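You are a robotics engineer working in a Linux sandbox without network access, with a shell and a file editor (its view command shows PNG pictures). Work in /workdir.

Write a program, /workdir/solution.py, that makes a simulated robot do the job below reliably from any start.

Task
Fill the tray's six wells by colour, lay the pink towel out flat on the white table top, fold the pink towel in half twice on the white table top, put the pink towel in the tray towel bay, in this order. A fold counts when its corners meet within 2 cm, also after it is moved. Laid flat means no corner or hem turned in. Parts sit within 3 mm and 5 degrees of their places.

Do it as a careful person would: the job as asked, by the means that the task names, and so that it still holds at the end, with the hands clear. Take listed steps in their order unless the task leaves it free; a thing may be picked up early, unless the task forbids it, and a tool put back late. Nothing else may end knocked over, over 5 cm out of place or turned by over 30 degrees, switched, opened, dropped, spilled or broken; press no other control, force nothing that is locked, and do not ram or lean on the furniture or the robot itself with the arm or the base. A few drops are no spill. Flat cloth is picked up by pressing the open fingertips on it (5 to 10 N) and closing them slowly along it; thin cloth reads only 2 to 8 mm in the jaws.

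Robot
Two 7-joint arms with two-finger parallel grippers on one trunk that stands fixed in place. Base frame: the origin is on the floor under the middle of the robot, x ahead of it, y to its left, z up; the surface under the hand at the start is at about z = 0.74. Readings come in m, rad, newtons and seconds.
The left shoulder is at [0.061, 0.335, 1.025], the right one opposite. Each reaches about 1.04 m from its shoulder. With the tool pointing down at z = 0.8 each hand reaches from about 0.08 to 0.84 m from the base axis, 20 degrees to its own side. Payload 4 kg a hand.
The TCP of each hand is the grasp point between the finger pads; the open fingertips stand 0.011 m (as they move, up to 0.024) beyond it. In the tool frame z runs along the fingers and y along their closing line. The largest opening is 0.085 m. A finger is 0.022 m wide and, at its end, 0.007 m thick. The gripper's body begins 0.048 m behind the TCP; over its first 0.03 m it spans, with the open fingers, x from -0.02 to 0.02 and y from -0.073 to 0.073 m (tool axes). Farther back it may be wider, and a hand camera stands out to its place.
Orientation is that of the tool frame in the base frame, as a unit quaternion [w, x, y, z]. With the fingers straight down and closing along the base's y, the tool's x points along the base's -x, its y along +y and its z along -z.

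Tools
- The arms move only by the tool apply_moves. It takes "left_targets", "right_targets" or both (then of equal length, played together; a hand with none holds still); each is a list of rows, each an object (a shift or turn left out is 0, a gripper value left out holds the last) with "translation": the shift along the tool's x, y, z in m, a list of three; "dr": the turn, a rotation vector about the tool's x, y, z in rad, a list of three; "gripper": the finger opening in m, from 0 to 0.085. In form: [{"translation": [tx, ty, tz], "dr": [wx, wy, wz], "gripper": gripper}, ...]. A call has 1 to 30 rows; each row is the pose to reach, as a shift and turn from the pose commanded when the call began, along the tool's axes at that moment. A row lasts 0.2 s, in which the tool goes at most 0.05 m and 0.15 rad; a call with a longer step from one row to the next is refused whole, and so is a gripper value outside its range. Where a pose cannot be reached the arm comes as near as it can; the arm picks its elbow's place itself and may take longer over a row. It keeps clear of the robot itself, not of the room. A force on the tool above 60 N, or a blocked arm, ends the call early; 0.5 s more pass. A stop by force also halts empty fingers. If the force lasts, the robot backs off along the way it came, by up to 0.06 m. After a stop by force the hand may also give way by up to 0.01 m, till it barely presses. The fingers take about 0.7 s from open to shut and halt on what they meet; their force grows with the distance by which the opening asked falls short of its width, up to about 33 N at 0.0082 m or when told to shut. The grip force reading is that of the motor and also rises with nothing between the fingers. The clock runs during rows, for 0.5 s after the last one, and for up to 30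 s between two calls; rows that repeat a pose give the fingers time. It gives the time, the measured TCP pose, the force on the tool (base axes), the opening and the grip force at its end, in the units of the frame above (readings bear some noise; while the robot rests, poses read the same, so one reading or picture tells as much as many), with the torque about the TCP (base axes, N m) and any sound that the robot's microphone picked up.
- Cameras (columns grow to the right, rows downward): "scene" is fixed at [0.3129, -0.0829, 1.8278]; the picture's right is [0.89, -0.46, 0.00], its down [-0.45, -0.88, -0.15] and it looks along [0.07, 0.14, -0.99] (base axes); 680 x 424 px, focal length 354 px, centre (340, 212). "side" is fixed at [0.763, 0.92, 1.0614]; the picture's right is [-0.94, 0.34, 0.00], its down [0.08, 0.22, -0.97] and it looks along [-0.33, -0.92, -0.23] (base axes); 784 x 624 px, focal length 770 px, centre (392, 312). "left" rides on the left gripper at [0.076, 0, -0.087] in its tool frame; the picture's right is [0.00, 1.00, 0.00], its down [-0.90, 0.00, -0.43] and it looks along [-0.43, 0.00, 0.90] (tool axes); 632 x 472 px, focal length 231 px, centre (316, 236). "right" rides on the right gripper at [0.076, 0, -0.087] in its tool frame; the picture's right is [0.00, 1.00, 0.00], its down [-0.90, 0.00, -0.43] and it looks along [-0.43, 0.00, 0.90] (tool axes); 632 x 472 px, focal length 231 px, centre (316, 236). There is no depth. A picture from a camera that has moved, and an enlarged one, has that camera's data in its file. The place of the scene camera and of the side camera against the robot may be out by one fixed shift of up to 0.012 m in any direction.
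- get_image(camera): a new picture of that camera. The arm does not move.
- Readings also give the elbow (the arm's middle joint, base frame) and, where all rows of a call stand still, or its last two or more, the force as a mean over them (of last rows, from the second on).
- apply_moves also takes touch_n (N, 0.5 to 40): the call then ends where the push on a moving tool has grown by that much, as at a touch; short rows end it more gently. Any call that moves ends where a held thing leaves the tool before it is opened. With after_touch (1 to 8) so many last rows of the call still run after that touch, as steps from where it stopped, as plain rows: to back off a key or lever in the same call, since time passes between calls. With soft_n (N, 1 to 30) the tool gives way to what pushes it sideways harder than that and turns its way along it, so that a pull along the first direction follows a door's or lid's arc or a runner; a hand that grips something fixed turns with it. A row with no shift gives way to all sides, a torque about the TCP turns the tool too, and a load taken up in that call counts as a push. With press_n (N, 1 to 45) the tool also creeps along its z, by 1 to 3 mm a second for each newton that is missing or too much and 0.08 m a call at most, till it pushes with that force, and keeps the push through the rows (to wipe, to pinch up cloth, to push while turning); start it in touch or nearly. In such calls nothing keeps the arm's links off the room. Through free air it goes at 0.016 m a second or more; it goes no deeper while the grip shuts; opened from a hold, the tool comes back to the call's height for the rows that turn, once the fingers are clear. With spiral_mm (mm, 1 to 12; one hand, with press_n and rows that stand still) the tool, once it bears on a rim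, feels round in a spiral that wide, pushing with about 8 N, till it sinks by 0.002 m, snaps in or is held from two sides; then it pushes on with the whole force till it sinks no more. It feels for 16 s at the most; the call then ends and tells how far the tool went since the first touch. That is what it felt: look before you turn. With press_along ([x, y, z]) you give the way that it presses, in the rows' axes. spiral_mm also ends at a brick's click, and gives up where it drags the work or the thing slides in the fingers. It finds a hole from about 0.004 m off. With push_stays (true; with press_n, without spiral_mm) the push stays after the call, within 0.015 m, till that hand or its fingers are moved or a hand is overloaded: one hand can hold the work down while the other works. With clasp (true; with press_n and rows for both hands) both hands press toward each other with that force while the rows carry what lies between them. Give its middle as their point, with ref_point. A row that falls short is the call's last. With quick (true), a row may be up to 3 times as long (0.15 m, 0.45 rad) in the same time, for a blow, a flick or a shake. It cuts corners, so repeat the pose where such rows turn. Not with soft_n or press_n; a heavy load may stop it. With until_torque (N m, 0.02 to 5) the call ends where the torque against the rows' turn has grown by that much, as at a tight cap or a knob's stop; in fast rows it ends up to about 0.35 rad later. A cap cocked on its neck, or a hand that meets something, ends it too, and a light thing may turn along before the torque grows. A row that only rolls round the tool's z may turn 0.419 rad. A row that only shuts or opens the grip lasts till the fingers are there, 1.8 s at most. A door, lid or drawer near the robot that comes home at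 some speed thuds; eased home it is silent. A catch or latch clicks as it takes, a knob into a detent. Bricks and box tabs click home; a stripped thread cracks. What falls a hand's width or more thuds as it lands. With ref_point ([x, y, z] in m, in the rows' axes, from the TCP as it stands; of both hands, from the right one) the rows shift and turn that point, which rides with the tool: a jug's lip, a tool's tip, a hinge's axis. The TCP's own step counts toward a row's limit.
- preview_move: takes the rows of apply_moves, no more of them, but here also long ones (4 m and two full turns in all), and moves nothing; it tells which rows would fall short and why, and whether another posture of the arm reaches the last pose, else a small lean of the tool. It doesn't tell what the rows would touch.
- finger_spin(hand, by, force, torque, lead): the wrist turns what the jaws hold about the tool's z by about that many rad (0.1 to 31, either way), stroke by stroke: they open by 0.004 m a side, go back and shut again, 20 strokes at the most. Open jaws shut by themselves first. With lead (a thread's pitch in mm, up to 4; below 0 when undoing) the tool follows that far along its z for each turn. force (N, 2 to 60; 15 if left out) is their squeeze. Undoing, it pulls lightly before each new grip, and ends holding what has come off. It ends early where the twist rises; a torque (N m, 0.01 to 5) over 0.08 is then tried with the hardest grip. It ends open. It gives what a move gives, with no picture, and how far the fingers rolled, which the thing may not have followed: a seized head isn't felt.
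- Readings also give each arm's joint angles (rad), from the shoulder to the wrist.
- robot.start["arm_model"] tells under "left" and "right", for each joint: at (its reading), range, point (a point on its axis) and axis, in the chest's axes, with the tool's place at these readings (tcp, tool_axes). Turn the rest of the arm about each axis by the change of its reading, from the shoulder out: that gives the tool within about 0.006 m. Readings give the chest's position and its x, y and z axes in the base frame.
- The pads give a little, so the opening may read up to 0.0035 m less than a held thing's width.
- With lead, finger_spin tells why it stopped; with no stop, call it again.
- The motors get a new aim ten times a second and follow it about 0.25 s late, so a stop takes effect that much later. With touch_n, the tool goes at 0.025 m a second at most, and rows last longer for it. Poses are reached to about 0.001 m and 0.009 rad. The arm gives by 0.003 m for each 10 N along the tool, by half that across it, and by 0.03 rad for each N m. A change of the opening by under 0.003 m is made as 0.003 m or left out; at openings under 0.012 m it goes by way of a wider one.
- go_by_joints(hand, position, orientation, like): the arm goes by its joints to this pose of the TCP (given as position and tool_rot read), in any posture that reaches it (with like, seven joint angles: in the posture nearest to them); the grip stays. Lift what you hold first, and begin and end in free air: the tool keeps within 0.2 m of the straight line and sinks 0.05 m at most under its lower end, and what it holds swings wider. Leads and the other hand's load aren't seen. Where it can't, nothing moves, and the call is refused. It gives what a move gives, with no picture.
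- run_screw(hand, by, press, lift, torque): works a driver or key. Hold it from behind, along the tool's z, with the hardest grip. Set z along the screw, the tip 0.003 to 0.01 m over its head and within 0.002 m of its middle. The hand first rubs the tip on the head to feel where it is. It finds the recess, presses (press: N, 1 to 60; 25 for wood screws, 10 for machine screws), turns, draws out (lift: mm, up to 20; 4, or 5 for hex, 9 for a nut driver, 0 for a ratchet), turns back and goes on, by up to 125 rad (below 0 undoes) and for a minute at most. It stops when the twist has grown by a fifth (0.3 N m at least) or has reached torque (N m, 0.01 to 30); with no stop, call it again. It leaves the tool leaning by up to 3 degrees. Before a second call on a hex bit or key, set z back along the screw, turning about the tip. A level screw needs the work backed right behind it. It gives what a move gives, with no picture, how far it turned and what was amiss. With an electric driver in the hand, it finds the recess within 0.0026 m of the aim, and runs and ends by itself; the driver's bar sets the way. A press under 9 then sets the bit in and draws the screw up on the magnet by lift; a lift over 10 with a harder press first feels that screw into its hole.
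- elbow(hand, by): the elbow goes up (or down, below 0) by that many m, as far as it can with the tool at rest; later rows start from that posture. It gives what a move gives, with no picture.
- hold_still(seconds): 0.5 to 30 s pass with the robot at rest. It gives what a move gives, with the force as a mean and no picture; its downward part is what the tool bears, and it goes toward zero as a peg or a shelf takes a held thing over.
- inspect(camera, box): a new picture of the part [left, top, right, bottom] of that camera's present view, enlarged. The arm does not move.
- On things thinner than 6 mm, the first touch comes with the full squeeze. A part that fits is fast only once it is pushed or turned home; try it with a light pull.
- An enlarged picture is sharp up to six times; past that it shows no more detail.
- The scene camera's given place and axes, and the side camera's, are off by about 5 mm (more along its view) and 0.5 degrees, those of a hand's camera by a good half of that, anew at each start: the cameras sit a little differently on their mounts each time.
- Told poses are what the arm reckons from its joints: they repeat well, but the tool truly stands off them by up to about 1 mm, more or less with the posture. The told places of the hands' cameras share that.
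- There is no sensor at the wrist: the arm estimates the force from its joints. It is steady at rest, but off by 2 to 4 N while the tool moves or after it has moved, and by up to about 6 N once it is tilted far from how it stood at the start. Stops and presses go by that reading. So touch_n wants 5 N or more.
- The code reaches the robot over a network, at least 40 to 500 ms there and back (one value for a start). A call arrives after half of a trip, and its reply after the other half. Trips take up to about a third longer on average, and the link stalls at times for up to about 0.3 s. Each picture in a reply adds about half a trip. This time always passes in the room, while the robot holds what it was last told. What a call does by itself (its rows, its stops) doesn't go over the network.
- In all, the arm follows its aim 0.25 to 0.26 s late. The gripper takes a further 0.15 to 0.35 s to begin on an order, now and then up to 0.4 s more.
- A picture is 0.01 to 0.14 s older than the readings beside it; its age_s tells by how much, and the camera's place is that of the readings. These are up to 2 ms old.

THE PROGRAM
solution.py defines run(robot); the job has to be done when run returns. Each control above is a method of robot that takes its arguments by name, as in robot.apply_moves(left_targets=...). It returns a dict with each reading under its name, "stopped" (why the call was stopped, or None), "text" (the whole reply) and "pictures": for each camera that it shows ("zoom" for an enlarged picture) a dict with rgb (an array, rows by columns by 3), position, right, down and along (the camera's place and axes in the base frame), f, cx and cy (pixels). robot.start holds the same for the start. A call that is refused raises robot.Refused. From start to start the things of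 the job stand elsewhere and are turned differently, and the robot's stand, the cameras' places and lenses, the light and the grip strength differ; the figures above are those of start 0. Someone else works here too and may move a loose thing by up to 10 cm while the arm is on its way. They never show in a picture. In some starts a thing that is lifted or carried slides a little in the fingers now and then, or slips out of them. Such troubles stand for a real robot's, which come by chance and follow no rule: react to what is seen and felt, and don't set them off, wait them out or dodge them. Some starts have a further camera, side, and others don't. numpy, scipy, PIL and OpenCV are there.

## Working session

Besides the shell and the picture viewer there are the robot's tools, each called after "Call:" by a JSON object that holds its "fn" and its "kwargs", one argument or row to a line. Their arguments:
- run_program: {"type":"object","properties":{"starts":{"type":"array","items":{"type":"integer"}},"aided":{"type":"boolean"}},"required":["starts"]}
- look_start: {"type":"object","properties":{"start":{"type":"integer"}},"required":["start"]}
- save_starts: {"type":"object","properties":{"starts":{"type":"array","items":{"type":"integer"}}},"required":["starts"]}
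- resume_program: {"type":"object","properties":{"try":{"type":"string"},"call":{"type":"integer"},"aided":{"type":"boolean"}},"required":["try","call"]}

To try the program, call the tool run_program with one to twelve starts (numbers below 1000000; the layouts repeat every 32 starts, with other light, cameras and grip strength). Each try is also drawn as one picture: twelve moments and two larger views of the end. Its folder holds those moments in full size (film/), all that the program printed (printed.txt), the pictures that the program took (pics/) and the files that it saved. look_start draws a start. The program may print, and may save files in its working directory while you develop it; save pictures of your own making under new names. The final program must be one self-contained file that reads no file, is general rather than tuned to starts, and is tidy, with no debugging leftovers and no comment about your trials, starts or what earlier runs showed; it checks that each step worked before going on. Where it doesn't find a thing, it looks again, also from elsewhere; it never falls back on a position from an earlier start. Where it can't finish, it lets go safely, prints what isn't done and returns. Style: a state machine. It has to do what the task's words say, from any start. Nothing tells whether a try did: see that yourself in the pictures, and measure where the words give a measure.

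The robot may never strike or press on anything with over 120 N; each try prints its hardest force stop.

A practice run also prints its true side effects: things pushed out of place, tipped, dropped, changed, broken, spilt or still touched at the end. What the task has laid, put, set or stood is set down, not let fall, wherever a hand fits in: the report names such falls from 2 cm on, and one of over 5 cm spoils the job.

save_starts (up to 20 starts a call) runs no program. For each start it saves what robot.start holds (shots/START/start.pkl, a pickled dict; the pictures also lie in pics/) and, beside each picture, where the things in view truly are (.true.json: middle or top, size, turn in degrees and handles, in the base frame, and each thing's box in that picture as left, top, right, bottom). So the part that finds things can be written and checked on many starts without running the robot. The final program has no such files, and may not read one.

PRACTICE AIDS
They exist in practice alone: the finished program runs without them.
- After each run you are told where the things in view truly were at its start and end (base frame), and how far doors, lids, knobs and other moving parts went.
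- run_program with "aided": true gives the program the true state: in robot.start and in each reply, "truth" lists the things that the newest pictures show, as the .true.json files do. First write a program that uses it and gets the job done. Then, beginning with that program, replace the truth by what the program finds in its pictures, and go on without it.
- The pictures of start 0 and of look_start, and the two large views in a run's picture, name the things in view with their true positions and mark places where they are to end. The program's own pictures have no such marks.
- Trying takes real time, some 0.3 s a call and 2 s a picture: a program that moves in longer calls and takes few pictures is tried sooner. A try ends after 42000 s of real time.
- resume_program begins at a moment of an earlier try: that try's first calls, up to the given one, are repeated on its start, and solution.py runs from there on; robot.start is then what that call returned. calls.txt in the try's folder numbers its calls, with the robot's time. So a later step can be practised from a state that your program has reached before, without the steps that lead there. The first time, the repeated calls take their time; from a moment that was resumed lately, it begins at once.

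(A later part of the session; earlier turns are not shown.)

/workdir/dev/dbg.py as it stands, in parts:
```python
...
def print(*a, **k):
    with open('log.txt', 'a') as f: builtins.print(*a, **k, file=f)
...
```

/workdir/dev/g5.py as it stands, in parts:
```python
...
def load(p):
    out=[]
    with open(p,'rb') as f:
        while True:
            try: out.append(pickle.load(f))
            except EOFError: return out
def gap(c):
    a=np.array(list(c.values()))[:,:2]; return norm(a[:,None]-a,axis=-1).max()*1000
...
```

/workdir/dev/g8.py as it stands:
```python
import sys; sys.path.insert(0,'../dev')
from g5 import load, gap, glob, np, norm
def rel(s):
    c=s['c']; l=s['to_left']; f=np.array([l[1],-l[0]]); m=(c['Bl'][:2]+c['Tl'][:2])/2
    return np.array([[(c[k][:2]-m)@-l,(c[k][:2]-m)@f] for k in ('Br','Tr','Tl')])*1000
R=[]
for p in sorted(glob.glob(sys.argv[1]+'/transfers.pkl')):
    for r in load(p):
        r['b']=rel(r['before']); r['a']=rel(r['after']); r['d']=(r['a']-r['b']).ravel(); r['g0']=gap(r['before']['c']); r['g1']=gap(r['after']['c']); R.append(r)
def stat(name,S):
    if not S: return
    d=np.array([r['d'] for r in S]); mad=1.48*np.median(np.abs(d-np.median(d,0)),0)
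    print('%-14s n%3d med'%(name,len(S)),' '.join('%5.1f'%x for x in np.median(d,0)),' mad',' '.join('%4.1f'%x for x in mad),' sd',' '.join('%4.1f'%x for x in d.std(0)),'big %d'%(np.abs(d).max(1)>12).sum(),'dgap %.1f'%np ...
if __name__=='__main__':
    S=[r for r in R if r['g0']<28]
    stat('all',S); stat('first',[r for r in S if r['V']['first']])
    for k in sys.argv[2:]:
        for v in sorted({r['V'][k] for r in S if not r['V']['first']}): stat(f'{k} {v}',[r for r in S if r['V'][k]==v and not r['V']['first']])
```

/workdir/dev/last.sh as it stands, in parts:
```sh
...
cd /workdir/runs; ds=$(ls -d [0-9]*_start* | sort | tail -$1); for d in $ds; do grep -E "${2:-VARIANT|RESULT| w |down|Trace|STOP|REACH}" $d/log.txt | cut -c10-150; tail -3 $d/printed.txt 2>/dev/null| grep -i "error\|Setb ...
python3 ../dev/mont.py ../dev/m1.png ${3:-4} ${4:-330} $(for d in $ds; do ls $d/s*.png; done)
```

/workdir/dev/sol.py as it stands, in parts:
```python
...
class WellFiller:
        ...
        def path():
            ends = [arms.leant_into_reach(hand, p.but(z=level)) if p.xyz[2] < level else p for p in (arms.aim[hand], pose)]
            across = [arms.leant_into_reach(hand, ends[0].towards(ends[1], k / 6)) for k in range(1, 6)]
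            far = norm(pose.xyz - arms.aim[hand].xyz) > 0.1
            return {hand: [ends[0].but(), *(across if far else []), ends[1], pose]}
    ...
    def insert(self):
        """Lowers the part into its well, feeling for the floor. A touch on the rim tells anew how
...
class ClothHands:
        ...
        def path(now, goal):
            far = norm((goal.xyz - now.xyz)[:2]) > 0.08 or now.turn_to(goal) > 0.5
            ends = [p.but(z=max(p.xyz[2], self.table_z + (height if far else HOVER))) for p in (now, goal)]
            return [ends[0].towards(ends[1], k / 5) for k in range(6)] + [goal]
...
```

Call:
{"fn": "run_program", "kwargs": {
  "starts": [92,93,94,95,96,97,98,99,100,101,102,103],
  "aided": true
}}

```text
start 92: the program ran to its end; ended at 1916 s after 1055 calls; force stops 0; side effects: none; picture: runs/103_start92/film.png
truly, at the start (base frame, m): green mask cup middle [0.512, 0.254, 0.763], turned -98.0 degrees; orange scrub pot middle [0.713, 0.306, 0.765], turned -133.0 degrees; blue toner flask middle [0.354, -0.058, 0.783], turned -121.0 degrees; black charcoal tub middle [0.571, -0.105, 0.766], turned -60.0 degrees; red balm stick middle [0.525, 0.115, 0.771], turned -65.0 degrees; purple face roller middle [0.608, 0.355, 0.796], turned -142.0 degrees; pink towel middle [0.744, 0.077, 0.758], its own corners [[0.759, 0.084, 0.743], [0.855, 0.031, 0.746], [0.639, 0.014, 0.743], [0.729, 0.208, 0.743]], 38% lying open; white table top top [0.558, -0.356, 0.74], turned 90.0 degrees; tray towel bay top [0.34, 0.125, 0.745], turned 90.0 degrees; roller holder middle [0.598, 0.294, 0.753], turned -90.0 degrees; facial tray middle [0.34, 0.169, 0.752], turned -90.0 degrees
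truly, at the end (base frame, m): green mask cup middle [0.413, 0.274, 0.768], turned -96.0 degrees; orange scrub pot middle [0.351, 0.292, 0.77], turned -119.0 degrees; blue toner flask middle [0.31, 0.252, 0.788], turned -90.0 degrees; black charcoal tub middle [0.254, 0.267, 0.771], turned -90.0 degrees; red balm stick middle [0.291, 0.299, 0.776], turned 40.0 degrees; purple face roller middle [0.361, 0.245, 0.802], turned 165.0 degrees; pink towel middle [0.505, -0.202, 0.75], its own corners [[0.5, -0.201, 0.743], [0.656, -0.338, 0.756], [0.501, -0.163, 0.747], [0.332, -0.087, 0.752]], 58% lying open; white table top top [0.558, -0.356, 0.74], turned 90.0 degrees; tray towel bay top [0.34, 0.125, 0.745], turned 90.0 degrees; folded grey t-shirt middle [0.412, -0.89, 0.769], turned -89.0 degrees; folded grey t-shirt middle [0.429, -0.885, 0.749], turned -91.0 degrees

start 93: the program ran to its end; ended at 1911 s after 1298 calls; force stops 0; side effects: none; picture: runs/103_start93/film.png
truly, at the start (base frame, m): green mask cup middle [0.513, 0.326, 0.763], turned -98.0 degrees; orange scrub pot middle [0.494, -0.156, 0.765], turned -46.0 degrees; blue toner flask middle [0.578, 0.216, 0.783], turned 63.0 degrees; black charcoal tub middle [0.501, 0.091, 0.766], turned 34.0 degrees; red balm stick middle [0.57, -0.059, 0.771], turned 114.0 degrees; purple face roller middle [0.726, 0.312, 0.796], turned -178.0 degrees; pink towel middle [0.683, 0.121, 0.758], its own corners [[0.696, 0.126, 0.743], [0.794, 0.085, 0.745], [0.572, 0.044, 0.743], [0.662, 0.244, 0.743]], 37% lying open; white table top top [0.558, -0.356, 0.74], turned 90.0 degrees; tray towel bay top [0.34, 0.125, 0.745], turned 90.0 degrees; roller holder middle [0.598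, 0.293, 0.753], turned -90.0 degrees; facial tray middle [0.34, 0.169, 0.752], turned -90.0 degrees
truly, at the end (base frame, m): green mask cup middle [0.414, 0.273, 0.768], turned -114.0 degrees; orange scrub pot middle [0.352, 0.292, 0.77], turned 14.0 degrees; blue toner flask middle [0.31, 0.25, 0.788], turned 63.0 degrees; black charcoal tub middle [0.254, 0.267, 0.771], turned 48.0 degrees; red balm stick middle [0.292, 0.299, 0.776], turned -156.0 degrees; purple face roller middle [0.363, 0.245, 0.802], turned 165.0 degrees; pink towel middle [0.526, -0.244, 0.756], its own corners [[0.606, -0.31, 0.759], [0.602, -0.308, 0.743], [0.603, -0.315, 0.748], [0.61, -0.311, 0.752]], 24% lying open; white table top top [0.558, -0.356, 0.74], turned 90.0 degrees; tray towel bay top [0.34, 0.125, 0.745], turned 90.0 degrees

start 94: the program ran to its end; ended at 1923 s after 1179 calls; force stops 0; side effects: none; picture: runs/103_start94/film.png
truly, at the start (base frame, m): green mask cup middle [0.519, 0.308, 0.763], turned -84.0 degrees; orange scrub pot middle [0.603, -0.048, 0.765], turned -25.0 degrees; blue toner flask middle [0.713, 0.345, 0.783], turned -60.0 degrees; black charcoal tub middle [0.511, 0.2, 0.766], turned 166.0 degrees; red balm stick middle [0.42, -0.033, 0.771], turned 152.0 degrees; purple face roller middle [0.607, 0.361, 0.8], turned -90.0 degrees; pink towel middle [0.701, 0.18, 0.759], its own corners [[0.709, 0.195, 0.743], [0.813, 0.145, 0.748], [0.602, 0.055, 0.743], [0.668, 0.311, 0.744]], 36% lying open; white table top top [0.558, -0.306, 0.74], turned 90.0 degrees; tray towel bay top [0.34, 0.175, 0.745], turned 90.0 degrees; roller holder middle [0.607, 0.36, 0.753], turned -90.0 degrees; facial tray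 middle [0.34, 0.219, 0.752], turned -90.0 degrees
truly, at the end (base frame, m): green mask cup middle [0.414, 0.324, 0.768], turned -69.0 degrees; orange scrub pot middle [0.351, 0.343, 0.77], turned 21.0 degrees; blue toner flask middle [0.31, 0.301, 0.788], turned -88.0 degrees; black charcoal tub middle [0.254, 0.317, 0.771], turned -162.0 degrees; red balm stick middle [0.292, 0.348, 0.776], turned -148.0 degrees; purple face roller middle [0.362, 0.295, 0.801], turned 165.0 degrees; pink towel middle [0.528, -0.195, 0.758], its own corners [[0.59, -0.278, 0.748], [0.587, -0.274, 0.743], [0.593, -0.239, 0.743], [0.602, -0.277, 0.757]], 25% lying open; white table top top [0.558, -0.306, 0.74], turned 90.0 degrees; tray towel bay top [0.34, 0.175, 0.745], turned 90.0 degrees; folded grey t-shirt middle [0.412, -0.84, 0.769], turned -89.0 degrees; folded grey t-shirt middle [0.429, -0.835, 0.749], turned -91.0 degrees; facial tray middle [0.34, 0.219, 0.752], turned -90.0 degrees; roller holder middle [0.607, 0.36, 0.753], turned -90.0 degrees

start 95: the program ran to its end; ended at 1913 s after 1219 calls; force stops 0; side effects: none; picture: runs/103_start95/film.png
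truly, at the start (base frame, m): green mask cup middle [0.613, 0.46, 0.763], turned -86.0 degrees; orange scrub pot middle [0.661, 0.372, 0.765], turned -75.0 degrees; blue toner flask middle [0.685, 0.027, 0.783], turned -167.0 degrees; black charcoal tub middle [0.651, 0.252, 0.766], turned -78.0 degrees; red balm stick middle [0.594, 0.089, 0.771], turned 99.0 degrees; purple face roller middle [0.688, 0.489, 0.796], turned -177.0 degrees; pink towel middle [0.82, 0.208, 0.759], its own corners [[0.837, 0.213, 0.743], [0.935, 0.174, 0.747], [0.718, 0.097, 0.743], [0.78, 0.34, 0.744]], 37% lying open; white table top top [0.658, -0.206, 0.74], turned 90.0 degrees; tray towel bay top [0.44, 0.275, 0.745], turned 90.0 degrees; facial tray middle [0.44, 0.319, 0.752], turned -90.0 degrees; roller holder middle [0.698, 0.443, 0.753], turned -90.0 degrees
truly, at the end (base frame, m): green mask cup middle [0.515, 0.423, 0.768], turned -114.0 degrees; orange scrub pot middle [0.453, 0.442, 0.77], turned -61.0 degrees; blue toner flask middle [0.41, 0.4, 0.788], turned -167.0 degrees; black charcoal tub middle [0.356, 0.417, 0.771], turned -48.0 degrees; red balm stick middle [0.393, 0.448, 0.776], turned 158.0 degrees; purple face roller middle [0.462, 0.394, 0.801], turned -165.0 degrees; pink towel middle [0.454, -0.11, 0.761], its own corners [[0.517, -0.057, 0.745], [0.484, 0.007, 0.75], [0.525, -0.111, 0.748], [0.516, -0.093, 0.75]], 25% lying open; white table top top [0.658, -0.206, 0.74], turned 90.0 degrees; tray towel bay top [0.44, 0.274, 0.745], turned 90.0 degrees; folded grey t-shirt middle [0.512, -0.74, 0.769], turned -89.0 degrees; folded grey t-shirt middle [0.529, -0.735, 0.749], turned -91.0 degrees; facial tray middle [0.44, 0.318, 0.752], turned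 -90.0 degrees

start 96: the program ran to its end; ended at 1926 s after 1414 calls; force stops 0; side effects: none; picture: runs/103_start96/film.png
truly, at the start (base frame, m): green mask cup middle [0.521, 0.371, 0.763], turned -109.0 degrees; orange scrub pot middle [0.536, 0.263, 0.765], turned -120.0 degrees; blue toner flask middle [0.519, 0.06, 0.783], turned -178.0 degrees; black charcoal tub middle [0.4, 0.101, 0.766], turned 156.0 degrees; red balm stick middle [0.407, 0.015, 0.771], turned -91.0 degrees; purple face roller middle [0.728, 0.457, 0.796], turned 141.0 degrees; pink towel middle [0.701, 0.247, 0.758], its own corners [[0.716, 0.259, 0.743], [0.821, 0.229, 0.743], [0.614, 0.176, 0.743], [0.687, 0.359, 0.748]], 37% lying open; white table top top [0.558, -0.206, 0.74], turned 90.0 degrees; tray towel bay top [0.34, 0.275, 0.745], turned 90.0 degrees; facial tray middle [0.34, 0.319, 0.752], turned -90.0 degrees; roller holder middle [0.598, 0.443, 0.753], turned -90.0 degrees
truly, at the end (base frame, m): green mask cup middle [0.414, 0.423, 0.768], turned -94.0 degrees; orange scrub pot middle [0.351, 0.442, 0.77], turned -89.0 degrees; blue toner flask middle [0.31, 0.401, 0.788], turned -178.0 degrees; black charcoal tub middle [0.255, 0.416, 0.771], turned -129.0 degrees; red balm stick middle [0.292, 0.449, 0.776], turned 29.0 degrees; purple face roller middle [0.362, 0.394, 0.801], turned -165.0 degrees; pink towel middle [0.49, -0.01, 0.751], its own corners [[0.68, -0.024, 0.745], [0.491, -0.076, 0.743], [0.293, 0.053, 0.743], [0.448, 0.013, 0.743]], 50% lying open; white table top top [0.558, -0.206, 0.74], turned 90.0 degrees; tray towel bay top [0.34, 0.274, 0.745], turned 90.0 degrees; folded grey t-shirt middle [0.412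, -0.74, 0.769], turned -89.0 degrees; folded grey t-shirt middle [0.429, -0.735, 0.749], turned -91.0 degrees; facial tray middle [0.34, 0.318, 0.752], turned -90.0 degrees; roller holder middle [0.598, 0.443, 0.753], turned -90.0 degrees

start 97: the program ran to its end; ended at 1921 s after 1049 calls; force stops 0; side effects: none; picture: runs/103_start97/film.png
truly, at the start (base frame, m): green mask cup middle [0.557, 0.434, 0.763], turned 33.0 degrees; orange scrub pot middle [0.748, 0.481, 0.765], turned 139.0 degrees; blue toner flask middle [0.663, 0.136, 0.783], turned 2.0 degrees; black charcoal tub middle [0.411, -0.031, 0.766], turned 137.0 degrees; red balm stick middle [0.607, 0.006, 0.771], turned 175.0 degrees; purple face roller middle [0.552, 0.197, 0.796], turned 123.0 degrees; pink towel middle [0.802, 0.269, 0.759], its own corners [[0.818, 0.274, 0.743], [0.916, 0.231, 0.748], [0.69, 0.198, 0.743], [0.779, 0.394, 0.744]], 37% lying open; white table top top [0.608, -0.206, 0.74], turned 90.0 degrees; tray towel bay top [0.39, 0.275, 0.745], turned 90.0 degrees; facial tray middle [0.39, 0.319, 0.752], turned -90.0 degrees; roller holder middle [0.648, 0.444, 0.753], turned -90.0 degrees
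truly, at the end (base frame, m): green mask cup middle [0.464, 0.425, 0.768], turned 33.0 degrees; orange scrub pot middle [0.403, 0.444, 0.77], turned 138.0 degrees; blue toner flask middle [0.36, 0.402, 0.788], turned -28.0 degrees; black charcoal tub middle [0.306, 0.417, 0.771], turned -163.0 degrees; red balm stick middle [0.342, 0.45, 0.776], turned -124.0 degrees; purple face roller middle [0.412, 0.396, 0.801], turned -165.0 degrees; pink towel middle [0.546, -0.032, 0.75], its own corners [[0.571, -0.226, 0.743], [0.589, -0.107, 0.743], [0.647, 0.123, 0.743], [0.506, 0.005, 0.743]], 55% lying open; white table top top [0.608, -0.206, 0.74], turned 90.0 degrees; tray towel bay top [0.39, 0.275, 0.745], turned 90.0 degrees; folded grey t-shirt middle [0.462, -0.74, 0.769], turned -89.0 degrees; folded grey t-shirt middle [0.479, -0.735, 0.749], turned -91.0 degrees; facial tray middle [0.39, 0.319, 0.752], turned -90.0 degrees; roller holder middle [0.648, 0.444, 0.753], turned -90.0 degrees

start 98: the program ran to its end; ended at 1911 s after 1229 calls; force stops 0; side effects: none; picture: runs/103_start98/film.png
truly, at the start (base frame, m): green mask cup middle [0.526, 0.43, 0.763], turned -87.0 degrees; orange scrub pot middle [0.552, 0.327, 0.765], turned 77.0 degrees; blue toner flask middle [0.341, 0.08, 0.783], turned 14.0 degrees; black charcoal tub middle [0.594, 0.09, 0.766], turned 93.0 degrees; red balm stick middle [0.507, 0.145, 0.771], turned 171.0 degrees; purple face roller middle [0.556, 0.195, 0.796], turned -64.0 degrees; pink towel middle [0.714, 0.216, 0.758], its own corners [[0.73, 0.227, 0.743], [0.829, 0.185, 0.749], [0.621, 0.145, 0.743], [0.685, 0.343, 0.743]], 37% lying open; white table top top [0.558, -0.206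, 0.74], turned 90.0 degrees; tray towel bay top [0.34, 0.275, 0.745], turned 90.0 degrees; roller holder middle [0.598, 0.443, 0.753], turned -90.0 degrees; facial tray middle [0.34, 0.319, 0.752], turned -90.0 degrees
truly, at the end (base frame, m): green mask cup middle [0.414, 0.423, 0.768], turned -86.0 degrees; orange scrub pot middle [0.352, 0.442, 0.77], turned 93.0 degrees; blue toner flask middle [0.31, 0.4, 0.788], turned 29.0 degrees; black charcoal tub middle [0.256, 0.416, 0.771], turned -146.0 degrees; red balm stick middle [0.292, 0.449, 0.776], turned -174.0 degrees; purple face roller middle [0.362, 0.394, 0.801], turned 15.0 degrees; pink towel middle [0.512, -0.04, 0.748], its own corners [[0.597, 0.102, 0.756], [0.59, 0.117, 0.747], [0.583, -0.195, 0.743], [0.578, -0.203, 0.746]], 50% lying open; white table top top [0.558, -0.206, 0.74], turned 90.0 degrees; tray towel bay top [0.34, 0.274, 0.745], turned 90.0 degrees; folded grey t-shirt middle [0.412, -0.74, 0.769], turned -89.0 degrees; folded grey t-shirt middle [0.429, -0.735, 0.749], turned -91.0 degrees; facial tray middle [0.34, 0.318, 0.752], turned -90.0 degrees; roller holder middle [0.598, 0.443, 0.753], turned -90.0 degrees

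start 99: the program ran to its end; ended at 1923 s after 1099 calls; force stops 0; side effects: none; picture: runs/103_start99/film.png
truly, at the start (base frame, m): green mask cup middle [0.511, 0.274, 0.763], turned -94.0 degrees; orange scrub pot middle [0.58, 0.265, 0.765], turned -85.0 degrees; blue toner flask middle [0.761, 0.356, 0.783], turned 35.0 degrees; black charcoal tub middle [0.499, -0.05, 0.766], turned 168.0 degrees; red balm stick middle [0.526, 0.206, 0.771], turned -36.0 degrees; purple face roller middle [0.403, -0.033, 0.796], turned 44.0 degrees; pink towel middle [0.743, 0.139, 0.759], its own corners [[0.757, 0.147, 0.743], [0.849, 0.086, 0.748], [0.616, 0.048, 0.743], [0.734, 0.268, 0.744]], 36% lying open; white table top top [0.558, -0.306, 0.74], turned 90.0 degrees; tray towel bay top [0.34, 0.175, 0.745], turned 90.0 degrees; facial tray middle [0.34, 0.219, 0.752], turned -90.0 degrees; roller holder middle [0.598, 0.343, 0.753], turned -90.0 degrees
truly, at the end (base frame, m): green mask cup middle [0.414, 0.323, 0.768], turned -79.0 degrees; orange scrub pot middle [0.352, 0.343, 0.77], turned -54.0 degrees; blue toner flask middle [0.309, 0.301, 0.788], turned -100.0 degrees; black charcoal tub middle [0.254, 0.317, 0.771], turned -162.0 degrees; red balm stick middle [0.292, 0.349, 0.776], turned 24.0 degrees; purple face roller middle [0.361, 0.295, 0.801], turned -15.0 degrees; pink towel middle [0.531, -0.145, 0.746], its own corners [[0.605, -0.299, 0.745], [0.594, -0.306, 0.743], [0.611, 0.005, 0.756], [0.609, 0.014, 0.743]], 52% lying open; white table top top [0.558, -0.306, 0.74], turned 90.0 degrees; tray towel bay top [0.34, 0.175, 0.745], turned 90.0 degrees; folded grey t-shirt middle [0.412, -0.84, 0.769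], turned -89.0 degrees; folded grey t-shirt middle [0.429, -0.835, 0.749], turned -91.0 degrees; facial tray middle [0.34, 0.219, 0.752], turned -90.0 degrees; roller holder middle [0.598, 0.343, 0.753], turned -90.0 degrees

start 100: the program ran to its end; ended at 1915 s after 1141 calls; force stops 0; side effects: none; picture: runs/103_start100/film.png
truly, at the start (base frame, m): green mask cup middle [0.558, 0.133, 0.763], turned 152.0 degrees; orange scrub pot middle [0.569, 0.326, 0.765], turned -94.0 degrees; blue toner flask middle [0.492, 0.012, 0.783], turned -157.0 degrees; black charcoal tub middle [0.584, 0.264, 0.766], turned 23.0 degrees; red balm stick middle [0.368, -0.005, 0.771], turned 34.0 degrees; purple face roller middle [0.745, 0.424, 0.796], turned -105.0 degrees; pink towel middle [0.818, 0.198, 0.759], its own corners [[0.832, 0.202, 0.743], [0.936, 0.191, 0.744], [0.729, 0.123, 0.743], [0.797, 0.305, 0.749]], 37% lying open; white table top top [0.608, -0.256, 0.74], turned 90.0 degrees; tray towel bay top [0.39, 0.225, 0.745], turned 90.0 degrees; facial tray middle [0.39, 0.269, 0.752], turned -90.0 degrees; roller holder middle [0.648, 0.393, 0.753], turned -90.0 degrees
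truly, at the end (base frame, m): green mask cup middle [0.464, 0.374, 0.768], turned 168.0 degrees; orange scrub pot middle [0.401, 0.393, 0.77], turned -80.0 degrees; blue toner flask middle [0.36, 0.351, 0.788], turned -157.0 degrees; black charcoal tub middle [0.304, 0.367, 0.771], turned 53.0 degrees; red balm stick middle [0.341, 0.399, 0.776], turned 169.0 degrees; purple face roller middle [0.412, 0.344, 0.801], turned -180.0 degrees; pink towel middle [0.534, -0.081, 0.747], its own corners [[0.599, -0.246, 0.754], [0.606, -0.235, 0.743], [0.615, 0.077, 0.745], [0.619, 0.068, 0.756]], 51% lying open; white table top top [0.608, -0.256, 0.74], turned 90.0 degrees; tray towel bay top [0.39, 0.225, 0.745], turned 90.0 degrees; folded grey t-shirt middle [0.462, -0.79, 0.769], turned -89.0 degrees; folded grey t-shirt middle [0.479, -0.785, 0.749], turned -91.0 degrees; facial tray middle [0.39, 0.269, 0.752], turned -90.0 degrees

start 101: the program ran to its end; ended at 1917 s after 1143 calls; force stops 0; side effects: none; picture: runs/103_start101/film.png
truly, at the start (base frame, m): green mask cup middle [0.543, 0.45, 0.763], turned 83.0 degrees; orange scrub pot middle [0.578, 0.367, 0.765], turned -115.0 degrees; blue toner flask middle [0.578, 0.236, 0.783], turned 80.0 degrees; black charcoal tub middle [0.567, 0.003, 0.766], turned 43.0 degrees; red balm stick middle [0.704, 0.155, 0.771], turned -126.0 degrees; purple face roller middle [0.61, 0.452, 0.796], turned -130.0 degrees; pink towel middle [0.78, 0.25, 0.759], its own corners [[0.798, 0.26, 0.743], [0.884, 0.192, 0.748], [0.644, 0.157, 0.743], [0.786, 0.38, 0.743]], 38% lying open; white table top top [0.608, -0.206, 0.74], turned 90.0 degrees; tray towel bay top [0.39, 0.275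, 0.745], turned 90.0 degrees; facial tray middle [0.39, 0.319, 0.752], turned -90.0 degrees; roller holder middle [0.648, 0.444, 0.753], turned -90.0 degrees
truly, at the end (base frame, m): green mask cup middle [0.465, 0.424, 0.768], turned 68.0 degrees; orange scrub pot middle [0.402, 0.443, 0.77], turned -40.0 degrees; blue toner flask middle [0.361, 0.401, 0.788], turned 65.0 degrees; black charcoal tub middle [0.305, 0.417, 0.771], turned 88.0 degrees; red balm stick middle [0.342, 0.449, 0.776], turned -5.0 degrees; purple face roller middle [0.412, 0.395, 0.801], turned -165.0 degrees; pink towel middle [0.458, -0.064, 0.753], its own corners [[0.374, -0.042, 0.743], [0.442, 0.04, 0.743], [0.66, -0.156, 0.753], [0.417, 0.007, 0.766]], 34% lying open; white table top top [0.608, -0.206, 0.74], turned 90.0 degrees; tray towel bay top [0.39, 0.275, 0.745], turned 90.0 degrees; folded grey t-shirt middle [0.462, -0.74, 0.769], turned -89.0 degrees; folded grey t-shirt middle [0.479, -0.735, 0.749], turned -91.0 degrees; facial tray middle [0.39, 0.319, 0.752], turned -90.0 degrees; roller holder middle [0.648, 0.444, 0.753], turned -90.0 degrees

start 102: the program ran to its end; ended at 1916 s after 992 calls; force stops 0; side effects: none; picture: runs/103_start102/film.png
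truly, at the start (base frame, m): green mask cup middle [0.497, 0.355, 0.763], turned -88.0 degrees; orange scrub pot middle [0.496, 0.273, 0.765], turned -115.0 degrees; blue toner flask middle [0.565, 0.095, 0.783], turned -26.0 degrees; black charcoal tub middle [0.632, -0.067, 0.766], turned 56.0 degrees; red balm stick middle [0.593, 0.023, 0.771], turned 32.0 degrees; purple face roller middle [0.766, 0.399, 0.796], turned -25.0 degrees; pink towel middle [0.757, 0.215, 0.758], its own corners [[0.773, 0.225, 0.743], [0.871, 0.178, 0.744], [0.646, 0.14, 0.743], [0.733, 0.34, 0.744]], 37% lying open; white table top top [0.558, -0.256, 0.74], turned 90.0 degrees; tray towel bay top [0.34, 0.225, 0.745], turned 90.0 degrees; roller holder middle [0.598, 0.394, 0.753], turned -90.0 degrees; facial tray middle [0.34, 0.269, 0.752], turned -90.0 degrees
truly, at the end (base frame, m): green mask cup middle [0.414, 0.374, 0.768], turned -88.0 degrees; orange scrub pot middle [0.351, 0.393, 0.77], turned -68.0 degrees; blue toner flask middle [0.31, 0.351, 0.788], turned -26.0 degrees; black charcoal tub middle [0.255, 0.367, 0.771], turned 10.0 degrees; red balm stick middle [0.292, 0.399, 0.776], turned 91.0 degrees; purple face roller middle [0.361, 0.345, 0.802], turned 0.0 degrees; pink towel middle [0.517, -0.089, 0.747], its own corners [[0.574, -0.257, 0.759], [0.594, -0.243, 0.743], [0.592, 0.073, 0.751], [0.603, 0.053, 0.745]], 52% lying open; white table top top [0.558, -0.256, 0.74], turned 90.0 degrees; tray towel bay top [0.34, 0.225, 0.745], turned 90.0 degrees; folded grey t-shirt middle [0.412, -0.79, 0.769], turned -89.0 degrees; folded grey t-shirt middle [0.429, -0.785, 0.749], turned -91.0 degrees; facial tray middle [0.34, 0.269, 0.752], turned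 -90.0 degrees; roller holder middle [0.598, 0.394, 0.753], turned -90.0 degrees

start 103: the program ran to its end; ended at 1904 s after 1233 calls; force stops 0; side effects: none; picture: runs/103_start103/film.png
truly, at the start (base frame, m): green mask cup middle [0.575, 0.258, 0.763], turned -115.0 degrees; orange scrub pot middle [0.594, 0.17, 0.765], turned -65.0 degrees; blue toner flask middle [0.631, -0.052, 0.783], turned 108.0 degrees; black charcoal tub middle [0.457, -0.136, 0.766], turned 30.0 degrees; red balm stick middle [0.545, 0.098, 0.771], turned 125.0 degrees; purple face roller middle [0.801, 0.312, 0.796], turned -161.0 degrees; pink towel middle [0.772, 0.116, 0.761], its own corners [[0.772, 0.142, 0.743], [0.883, 0.088, 0.746], [0.681, 0.032, 0.743], [0.745, 0.234, 0.753]], 29% lying open; white table top top [0.608, -0.306, 0.74], turned 90.0 degrees; tray towel bay top [0.39, 0.175, 0.745], turned 90.0 degrees; facial tray middle [0.39, 0.219, 0.752], turned -90.0 degrees; roller holder middle [0.648, 0.344, 0.753], turned -90.0 degrees
truly, at the end (base frame, m): green mask cup middle [0.464, 0.324, 0.768], turned -100.0 degrees; orange scrub pot middle [0.402, 0.343, 0.77], turned -34.0 degrees; blue toner flask middle [0.36, 0.3, 0.788], turned 109.0 degrees; black charcoal tub middle [0.305, 0.317, 0.771], turned 75.0 degrees; red balm stick middle [0.342, 0.349, 0.776], turned 170.0 degrees; purple face roller middle [0.412, 0.294, 0.801], turned -180.0 degrees; pink towel middle [0.521, -0.205, 0.756], its own corners [[0.608, -0.269, 0.749], [0.584, -0.265, 0.743], [0.588, -0.275, 0.745], [0.606, -0.275, 0.743]], 24% lying open; white table top top [0.608, -0.306, 0.74], turned 90.0 degrees; tray towel bay top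 [0.39, 0.175, 0.745], turned 90.0 degrees; facial tray middle [0.39, 0.219, 0.752], turned -90.0 degrees
```

```bash
cd /workdir/runs; cat > ../dev/g14.py <<'EOF'
import sys; sys.argv=['','103_*']; sys.path.insert(0,'../dev')
from g5 import load, gap, glob, np, norm
from g8 import rel, stat
R=[]
for p in sorted(glob.glob('103_*/transfers.pkl')):
    for r in load(p):
        r['b']=rel(r['before']); r['a']=rel(r['after']); r['d']=(r['a']-r['b']).ravel(); r['g0']=gap(r['before']['c']); r['g1']=gap(r['after']['c']); r['dir']=p.split('/')[0]; R.append(r)
def turn(r): return np.degrees(np.arctan2(r['after']['to_left'][1],r['after']['to_left'][0])-r['home'][1])
if __name__=='__main__':
    S=[r for r in R if r['g0']<28]; print(len(R),len(S))
    stat('all',S); stat('first',[r for r in S if r['V']['first']])
    for k in ('side','lat','roll'):
        for v in sorted({r['V'][k] for r in S}): stat(f'{k} {v}',[r for r in S if r['V'][k]==v])
    for s in (.038,.048,.058):
        for l in (1.0,2.2):
            for ro in (0,.4):
                X=[r for r in S if (r['V']['side'],r['V']['lat'],r['V']['roll'])==(s,l,ro)]
                print(s,l,ro,'open',[int(r['after']['open']*100) for r in X],'top',[int(r['after']['top']*1000-740) for r in X],'turn %.0f'%np.mean([turn(r) for r in X]),'gap',[(int(r['g0']),int(r['g1'])) for r in X])
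EOF
python3 ../dev/g14.py; grep -h Traceback -A6 103_*/log.txt | head
```

```text
140 102
all            n102 med  -1.9  -2.7  -0.2  -1.9  -0.5  -0.5  mad  6.7  4.2  3.6  3.2  1.7  1.0  sd  8.5  5.3  5.5  4.2  1.8  1.8 big 14 dgap 2.6
first          n 20 med  -7.3  -2.8  -1.0  -2.1  -2.0  -1.4  mad  5.3  4.8  5.6  2.9  2.3  0.9  sd  8.2  6.6  5.4  3.5  1.9  1.1 big 4 dgap 2.4
side 0.038     n 26 med  -0.6  -4.4  -0.7  -1.7  -0.9  -0.3  mad  4.8  3.9  2.8  2.4  1.5  1.1  sd  7.0  3.8  4.2  3.5  1.4  1.2 big 2 dgap 0.6
side 0.048     n 34 med  -1.8  -1.9  -0.2  -2.4  -0.2  -0.4  mad  6.3  3.5  3.2  3.7  1.8  1.2  sd  5.9  4.3  4.2  2.9  1.9  1.3 big 1 dgap 2.4
side 0.058     n 42 med  -2.8  -3.5   0.4  -1.8  -0.4  -0.7  mad  9.0  5.3  4.6  3.5  1.8  1.1  sd 10.8  6.4  6.9  5.3  1.9  2.3 big 11 dgap 5.6
lat 1.0        n 48 med  -2.6  -1.7  -0.4  -2.3  -0.6  -0.3  mad  6.8  3.4  3.5  3.5  2.1  1.3  sd  8.6  5.8  6.2  4.9  2.0  2.3 big 7 dgap 3.6
lat 2.2        n 54 med  -1.1  -4.1  -0.0  -1.7  -0.5  -0.7  mad  6.5  3.9  3.9  3.0  1.5  1.1  sd  8.4  4.8  4.9  3.3  1.7  1.1 big 7 dgap 2.4
roll 0.0       n 57 med  -2.1  -2.8  -0.4  -1.7  -0.5  -0.3  mad  7.2  4.4  3.7  2.8  1.8  1.1  sd  8.7  4.9  5.1  3.2  1.8  1.1 big 9 dgap 2.8
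roll 0.4       n 45 med  -1.5  -2.6  -0.2  -2.2  -0.4  -0.9  mad  6.1  4.9  3.7  3.6  1.6  1.2  sd  8.2  5.8  6.1  5.1  1.9  2.3 big 5 dgap 2.6
0.038 1.0 0 open [25, 24, 25, 25, 25, 25, 25] top [37, 36, 37, 37, 36, 40, 37] turn -2 gap [(24, 25), (26, 26), (14, 12), (12, 10), (26, 39), (16, 13), (17, 19)]
0.038 1.0 0.4 open [25, 25, 24, 24, 26, 25] top [38, 37, 38, 41, 43, 33] turn 3 gap [(19, 16), (16, 20), (20, 23), (12, 8), (23, 33), (19, 21)]
0.038 2.2 0 open [25, 25, 25, 26, 26, 25] top [34, 39, 38, 33, 34, 40] turn -2 gap [(17, 11), (25, 30), (18, 17), (13, 13), (13, 14), (16, 35)]
0.038 2.2 0.4 open [25, 25, 24, 26, 25, 26, 25] top [34, 38, 36, 39, 34, 39, 40] turn 2 gap [(16, 16), (15, 20), (13, 22), (16, 18), (18, 18), (18, 17), (17, 14)]
0.048 1.0 0 open [26, 25, 24, 25, 25, 25, 26, 26, 26] top [34, 33, 36, 34, 36, 40, 36, 38, 36] turn 1 gap [(26, 28), (11, 19), (10, 10), (10, 18), (6, 9), (13, 20), (21, 32), (22, 22), (22, 30)]
0.048 1.0 0.4 open [24, 24, 25, 24, 26, 24, 24, 24, 25] top [34, 36, 35, 46, 34, 36, 36, 35, 38] turn 4 gap [(19, 16), (20, 21), (20, 26), (13, 16), (20, 24), (26, 46), (21, 21), (12, 9), (27, 29)]
0.048 2.2 0 open [25, 25, 26, 25, 25, 26, 24, 25] top [34, 37, 35, 37, 40, 42, 37, 36] turn 2 gap [(16, 15), (25, 26), (9, 13), (26, 32), (20, 17), (22, 21), (21, 20), (23, 27)]
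0.048 2.2 0.4 open [24, 24, 21, 26, 25, 26, 26, 25] top [32, 35, 60, 41, 37, 40, 33, 37] turn 3 gap [(11, 14), (21, 23), (20, 21), (12, 13), (21, 16), (23, 21), (9, 19), (14, 17)]
0.058 1.0 0 open [25, 24, 25, 26, 24, 25, 25, 26, 24, 25] top [32, 33, 34, 34, 40, 39, 35, 35, 44, 36] turn -1 gap [(13, 13), (14, 21), (26, 36), (24, 34), (21, 33), (26, 21), (15, 6), (18, 26), (19, 34), (27, 30)]
0.058 1.0 0.4 open [25, 26, 26, 26, 25, 26, 27] top [30, 33, 37, 35, 40, 31, 28] turn 9 gap [(13, 19), (20, 26), (16, 53), (13, 20), (22, 42), (17, 30), (12, 18)]
0.058 2.2 0 open [25, 25, 24, 26, 26, 25, 24, 25, 26, 25, 25, 25, 26, 26, 26, 26, 25] top [37, 34, 40, 33, 33, 34, 39, 35, 43, 41, 41, 35, 35, 37, 29, 40, 36] turn 4 gap [(15, 20), (18, 20), (23, 20), (15, 12), (12, 18), (14, 33), (18, 21), (13, 26), (21, 17), (17, 21), (21, 23), (16, 25), (18, 18), (23, 44), (14, 16), (17, 23), (19, 23)]
0.058 2.2 0.4 open [25, 25, 25, 20, 27, 24, 26, 24] top [33, 36, 39, 60, 32, 37, 34, 37] turn 5 gap [(21, 17), (23, 22), (22, 24), (21, 34), (13, 15), (17, 24), (14, 18), (20, 29)]
```

```bash
cd /workdir/runs; cat > ../dev/g15.py <<'EOF'
import sys; A=sys.argv[1:]; sys.path.insert(0,'../dev')
from g14 import *
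import cv2, os
S=sorted([r for r in R if r['g0']<28 and str(round(r['V']['side']*1000)) in A],key=lambda r:(r['V']['side'],r['V']['lat'],r['V']['roll']))
ims=[]
for r in S:
    f='%s/h%02d.jpg'%(r['dir'],r['n'])
    if not os.path.exists(f): continue
    im=cv2.resize(cv2.imread(f),(300,150),interpolation=cv2.INTER_AREA); V=r['V']
    cv2.putText(im,'%s/%d s%.0f l%.1f r%.1f %s o%d'%(r['dir'][9:],r['n'],V['side']*1000,V['lat'],V['roll'],'F' if V['first'] else '',r['after']['open']*100),(3,144),0,.42,(0,0,0),1); ims.append(im)
while len(ims)%5: ims.append(ims[0]*0)
cv2.imwrite('../dev/m1.png',np.vstack([np.hstack(ims[i:i+5]) for i in range(0,len(ims),5)]))
EOF
python3 ../dev/g15.py 38
```

```text
(no output)
```

View /workdir/dev/m1.png

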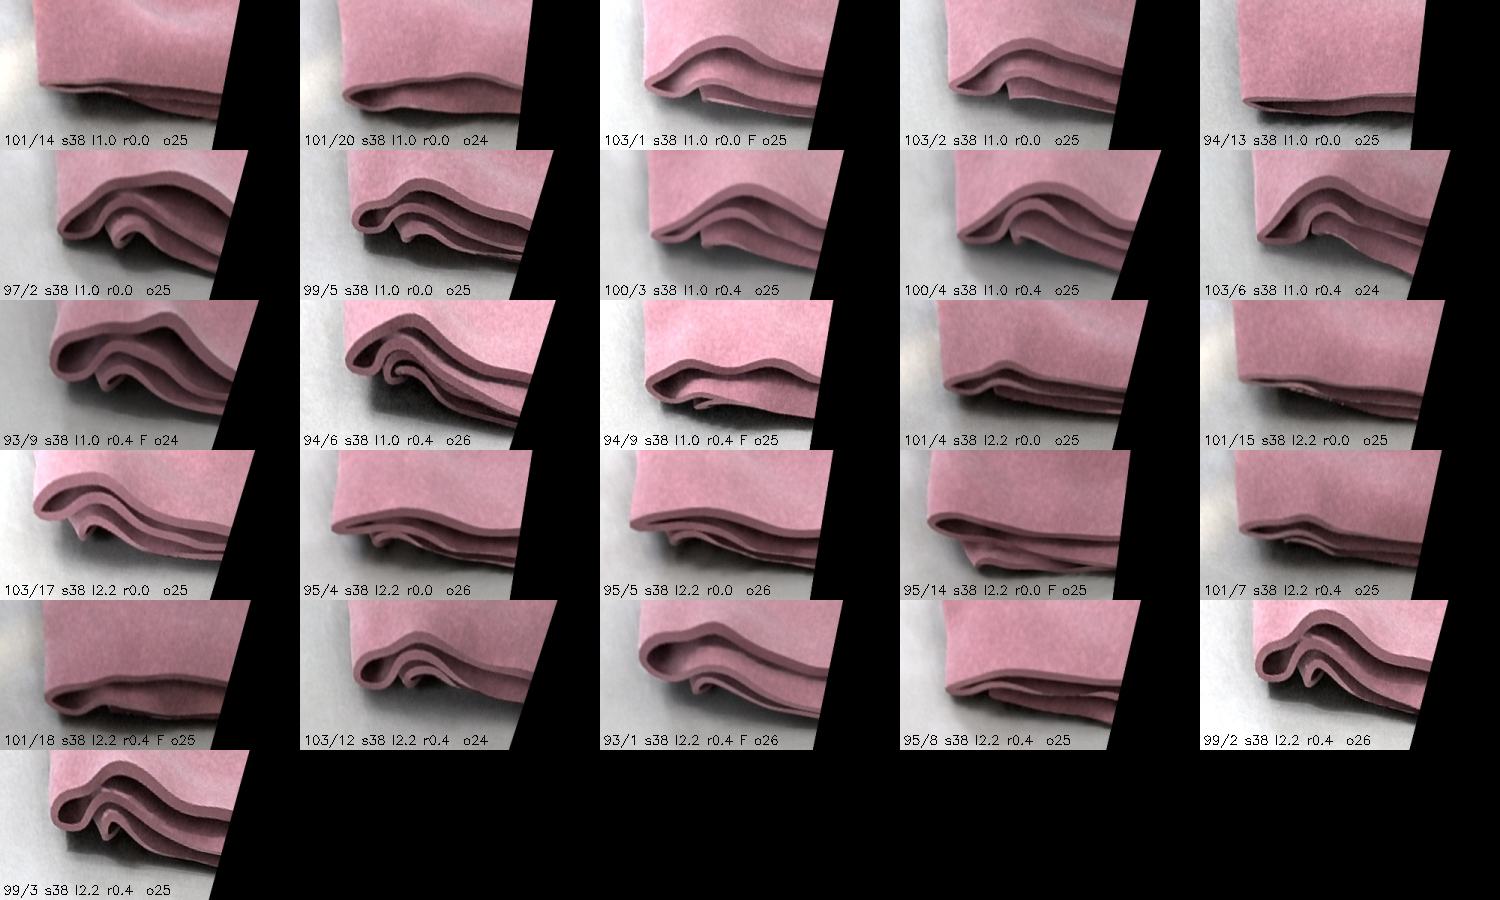

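```bash
cd /workdir/runs; python3 ../dev/g15.py 58
```

```text
(no output)
```

View /workdir/dev/m1.png

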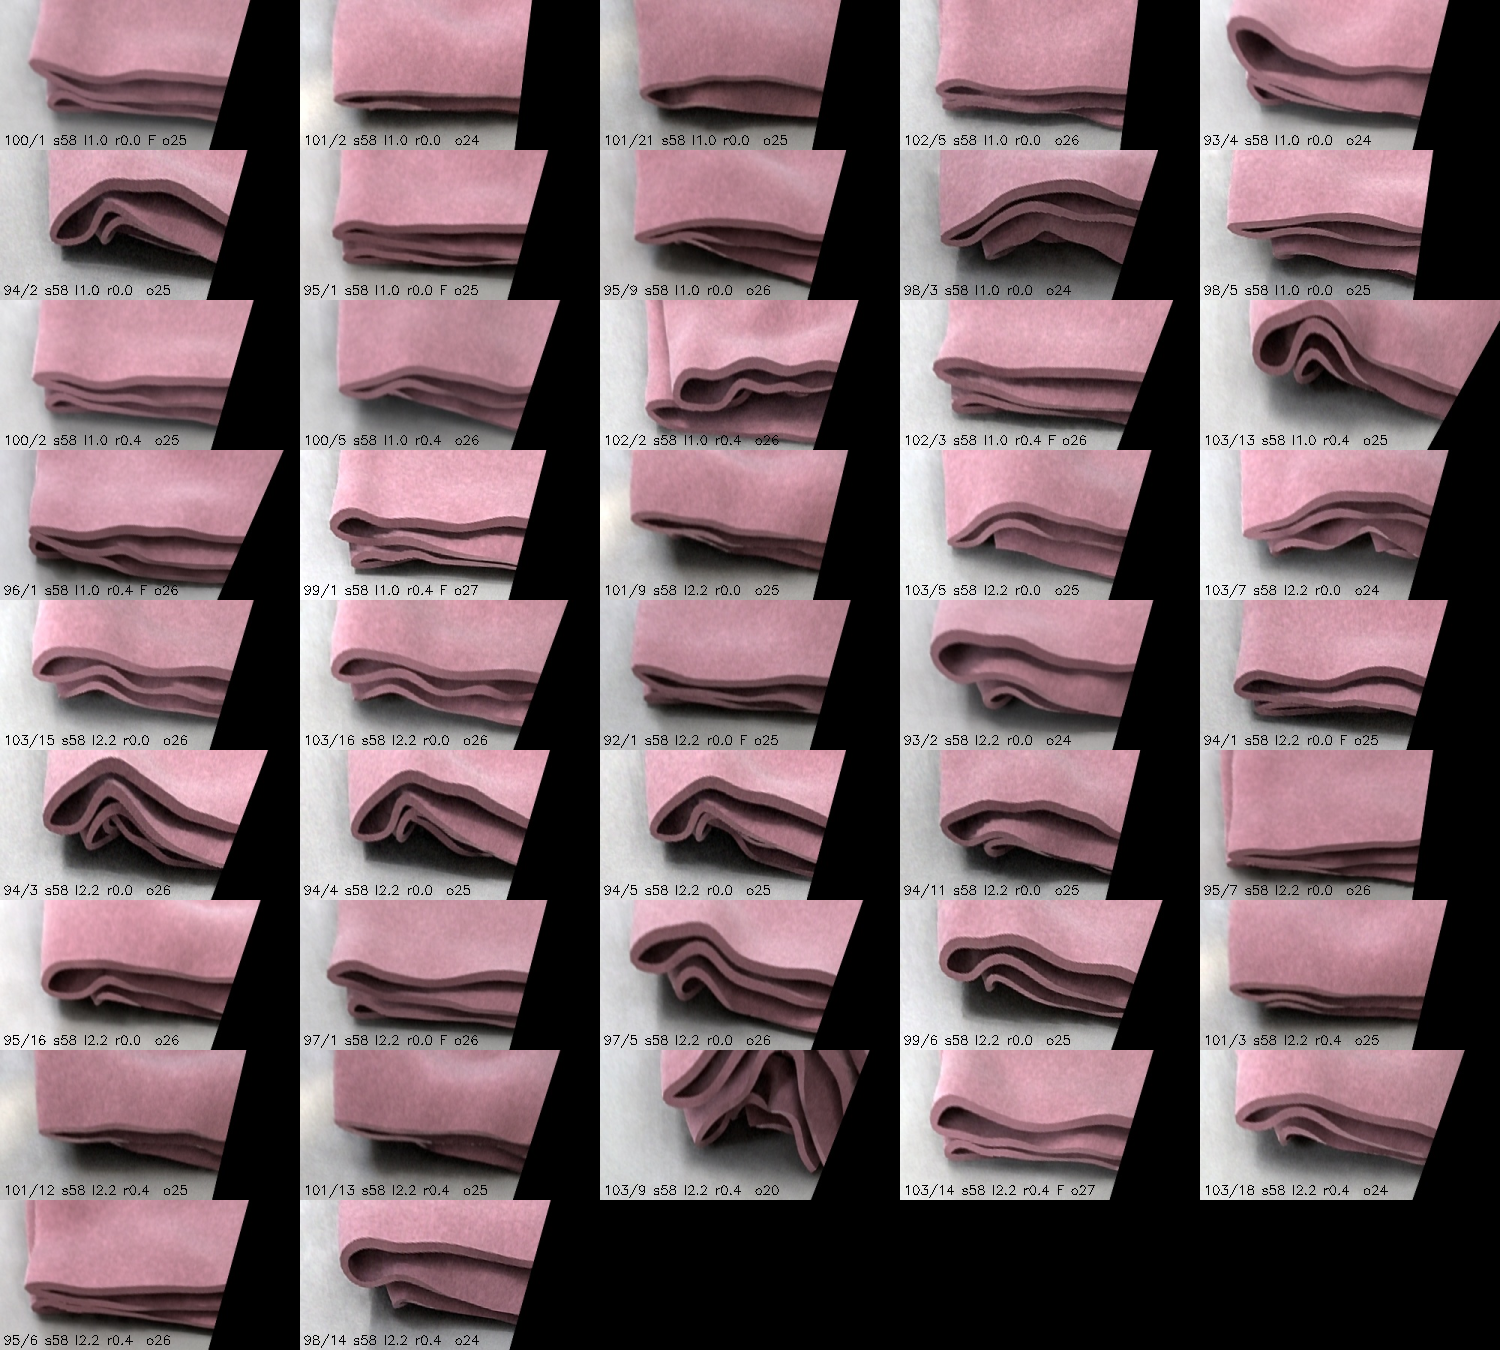

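```bash
cd /workdir/runs; sed -e "s/if r\['g0'\]<28 and str(round(r\['V'\]\['side'\]\*1000)) in A/if r['V']['first'] or (r['V']['side']<.055 and [q for q in R if q['dir']==r['dir'] and q['n']==r['n']-1 and q['V']['first'] and q['V']['side']>.055])/" ../dev/g15.py > ../dev/g16.py; cat >> ../dev/g16.py <<'EOF'
for r in S: print(r['dir'][9:],r['n'],'F' if r['V']['first'] else ' ',r['V']['side'],r['V']['lat'],r['V']['roll'],'w%.1f'%(r['ws'][1]*1000),'b',r['b'].ravel().round().astype(int),'d',r['d'].round().astype(int),'gap %.0f %.0f'%(r['g0'],r['g1']),'turn %.0f'%turn(r))
EOF
python3 ../dev/g16.py
```

```text
103 1 F 0.038 1.0 0.0 w13.3 b [-3  9  7  5  7  0] d [ 7 -7  1 -2 -3 -2] gap 15 12 turn -1
92 2   0.038 1.0 0.0 w11.9 b [-28   5  -2  -1   4  -5] d [-14  -1  -6   2  -4   1] gap 34 43 turn -2
97 2   0.038 1.0 0.0 w12.5 b [-5  3  9 -3  7 -2] d [ 0 -1 -1 -1 -3  0] gap 16 14 turn 2
93 9 F 0.038 1.0 0.4 w12.5 b [ 1  1 10 -2  2  3] d [-4 -6 -7 -4 -1 -1] gap 12 9 turn 6
94 9 F 0.038 1.0 0.4 w12.7 b [-4 12  3  8  8 -2] d [-7 -3  1 -2 -2  0] gap 19 21 turn -5
95 14 F 0.038 2.2 0.0 w10.5 b [-3 10  7 -3  7  0] d [-24 -15  -9   3   0  -2] gap 16 35 turn -8
101 18 F 0.038 2.2 0.4 w13.6 b [-4  9  5  5  7 -3] d [-8  2 -3  0 -4 -1] gap 16 21 turn 3
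93 1 F 0.038 2.2 0.4 w15.5 b [-4 10  6  1  8 -2] d [ 2 -6  3 -4  1 -2] gap 16 18 turn -2
99 2   0.038 2.2 0.4 w13.6 b [-9  5  4  1  9 -1] d [-1 -4  0  0 -2 -2] gap 19 17 turn 2
95 2   0.048 1.0 0.0 w12.9 b [-2 -1 -1  2  3  1] d [-1 -1  6 -4  1 -1] gap 6 9 turn -9
98 11 F 0.048 1.0 0.0 w14.0 b [-3  8  7  0 10 -5] d [-8  3 -1  1 -5  1] gap 23 22 turn 1
102 1 F 0.048 1.0 0.4 w11.3 b [-6  5  1  3  6  3] d [-6  1  0 -4 -3 -3] gap 13 16 turn 13
102 4   0.048 1.0 0.4 w13.2 b [-12   5   8  -1   4   0] d [-6 -1 -3 -5 -3 -1] gap 20 25 turn -0
98 1 F 0.048 1.0 0.4 w13.7 b [ 2  3 11 -1  1  1] d [-9 -3 -9  2  0 -2] gap 12 9 turn 3
101 1 F 0.048 2.2 0.4 w12.4 b [-3  6  6  1  5 -2] d [-8 -2 -5 -2 -4 -1] gap 11 14 turn -2
103 11 F 0.048 2.2 0.4 w13.3 b [0 4 4 1 6 0] d [-7 -7 -1 -5 -1 -5] gap 12 14 turn 9
100 1 F 0.058 1.0 0.0 w12.4 b [-2  9  6  2  5 -2] d [ 0 -3  3 -4 -2 -1] gap 14 14 turn 3
95 1 F 0.058 1.0 0.0 w12.3 b [1 5 9 3 7 2] d [-3 -6 -9 -1 -4 -1] gap 16 6 turn 3
102 3 F 0.058 1.0 0.4 w12.5 b [-2  5  6  3  6  1] d [-10   0   1  -4  -2  -1] gap 13 20 turn 10
96 1 F 0.058 1.0 0.4 w10.1 b [ 0  8 10  3  7  0] d [-17 -26  -4   0  -3  -1] gap 17 31 turn 15
99 1 F 0.058 1.0 0.4 w13.3 b [-4  6  2  8  6  1] d [-5 -1  2 -7  3 -2] gap 13 19 turn 2
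92 1 F 0.058 2.2 0.0 w11.9 b [-1  1  7  0  6 -3] d [-27   4  -9  -1  -2  -2] gap 14 34 turn 3
94 1 F 0.058 2.2 0.0 w14.3 b [0 9 6 0 6 3] d [-20   0 -15   5   0  -3] gap 13 27 turn 4
97 1 F 0.058 2.2 0.0 w12.1 b [-3  8  3  4  7 -1] d [-2 -5  6 -7  0 -1] gap 14 16 turn 2
103 14 F 0.058 2.2 0.4 w13.3 b [-4  7  4  5  6  3] d [ -3  -5   3 -10   0  -2] gap 13 16 turn 5
```

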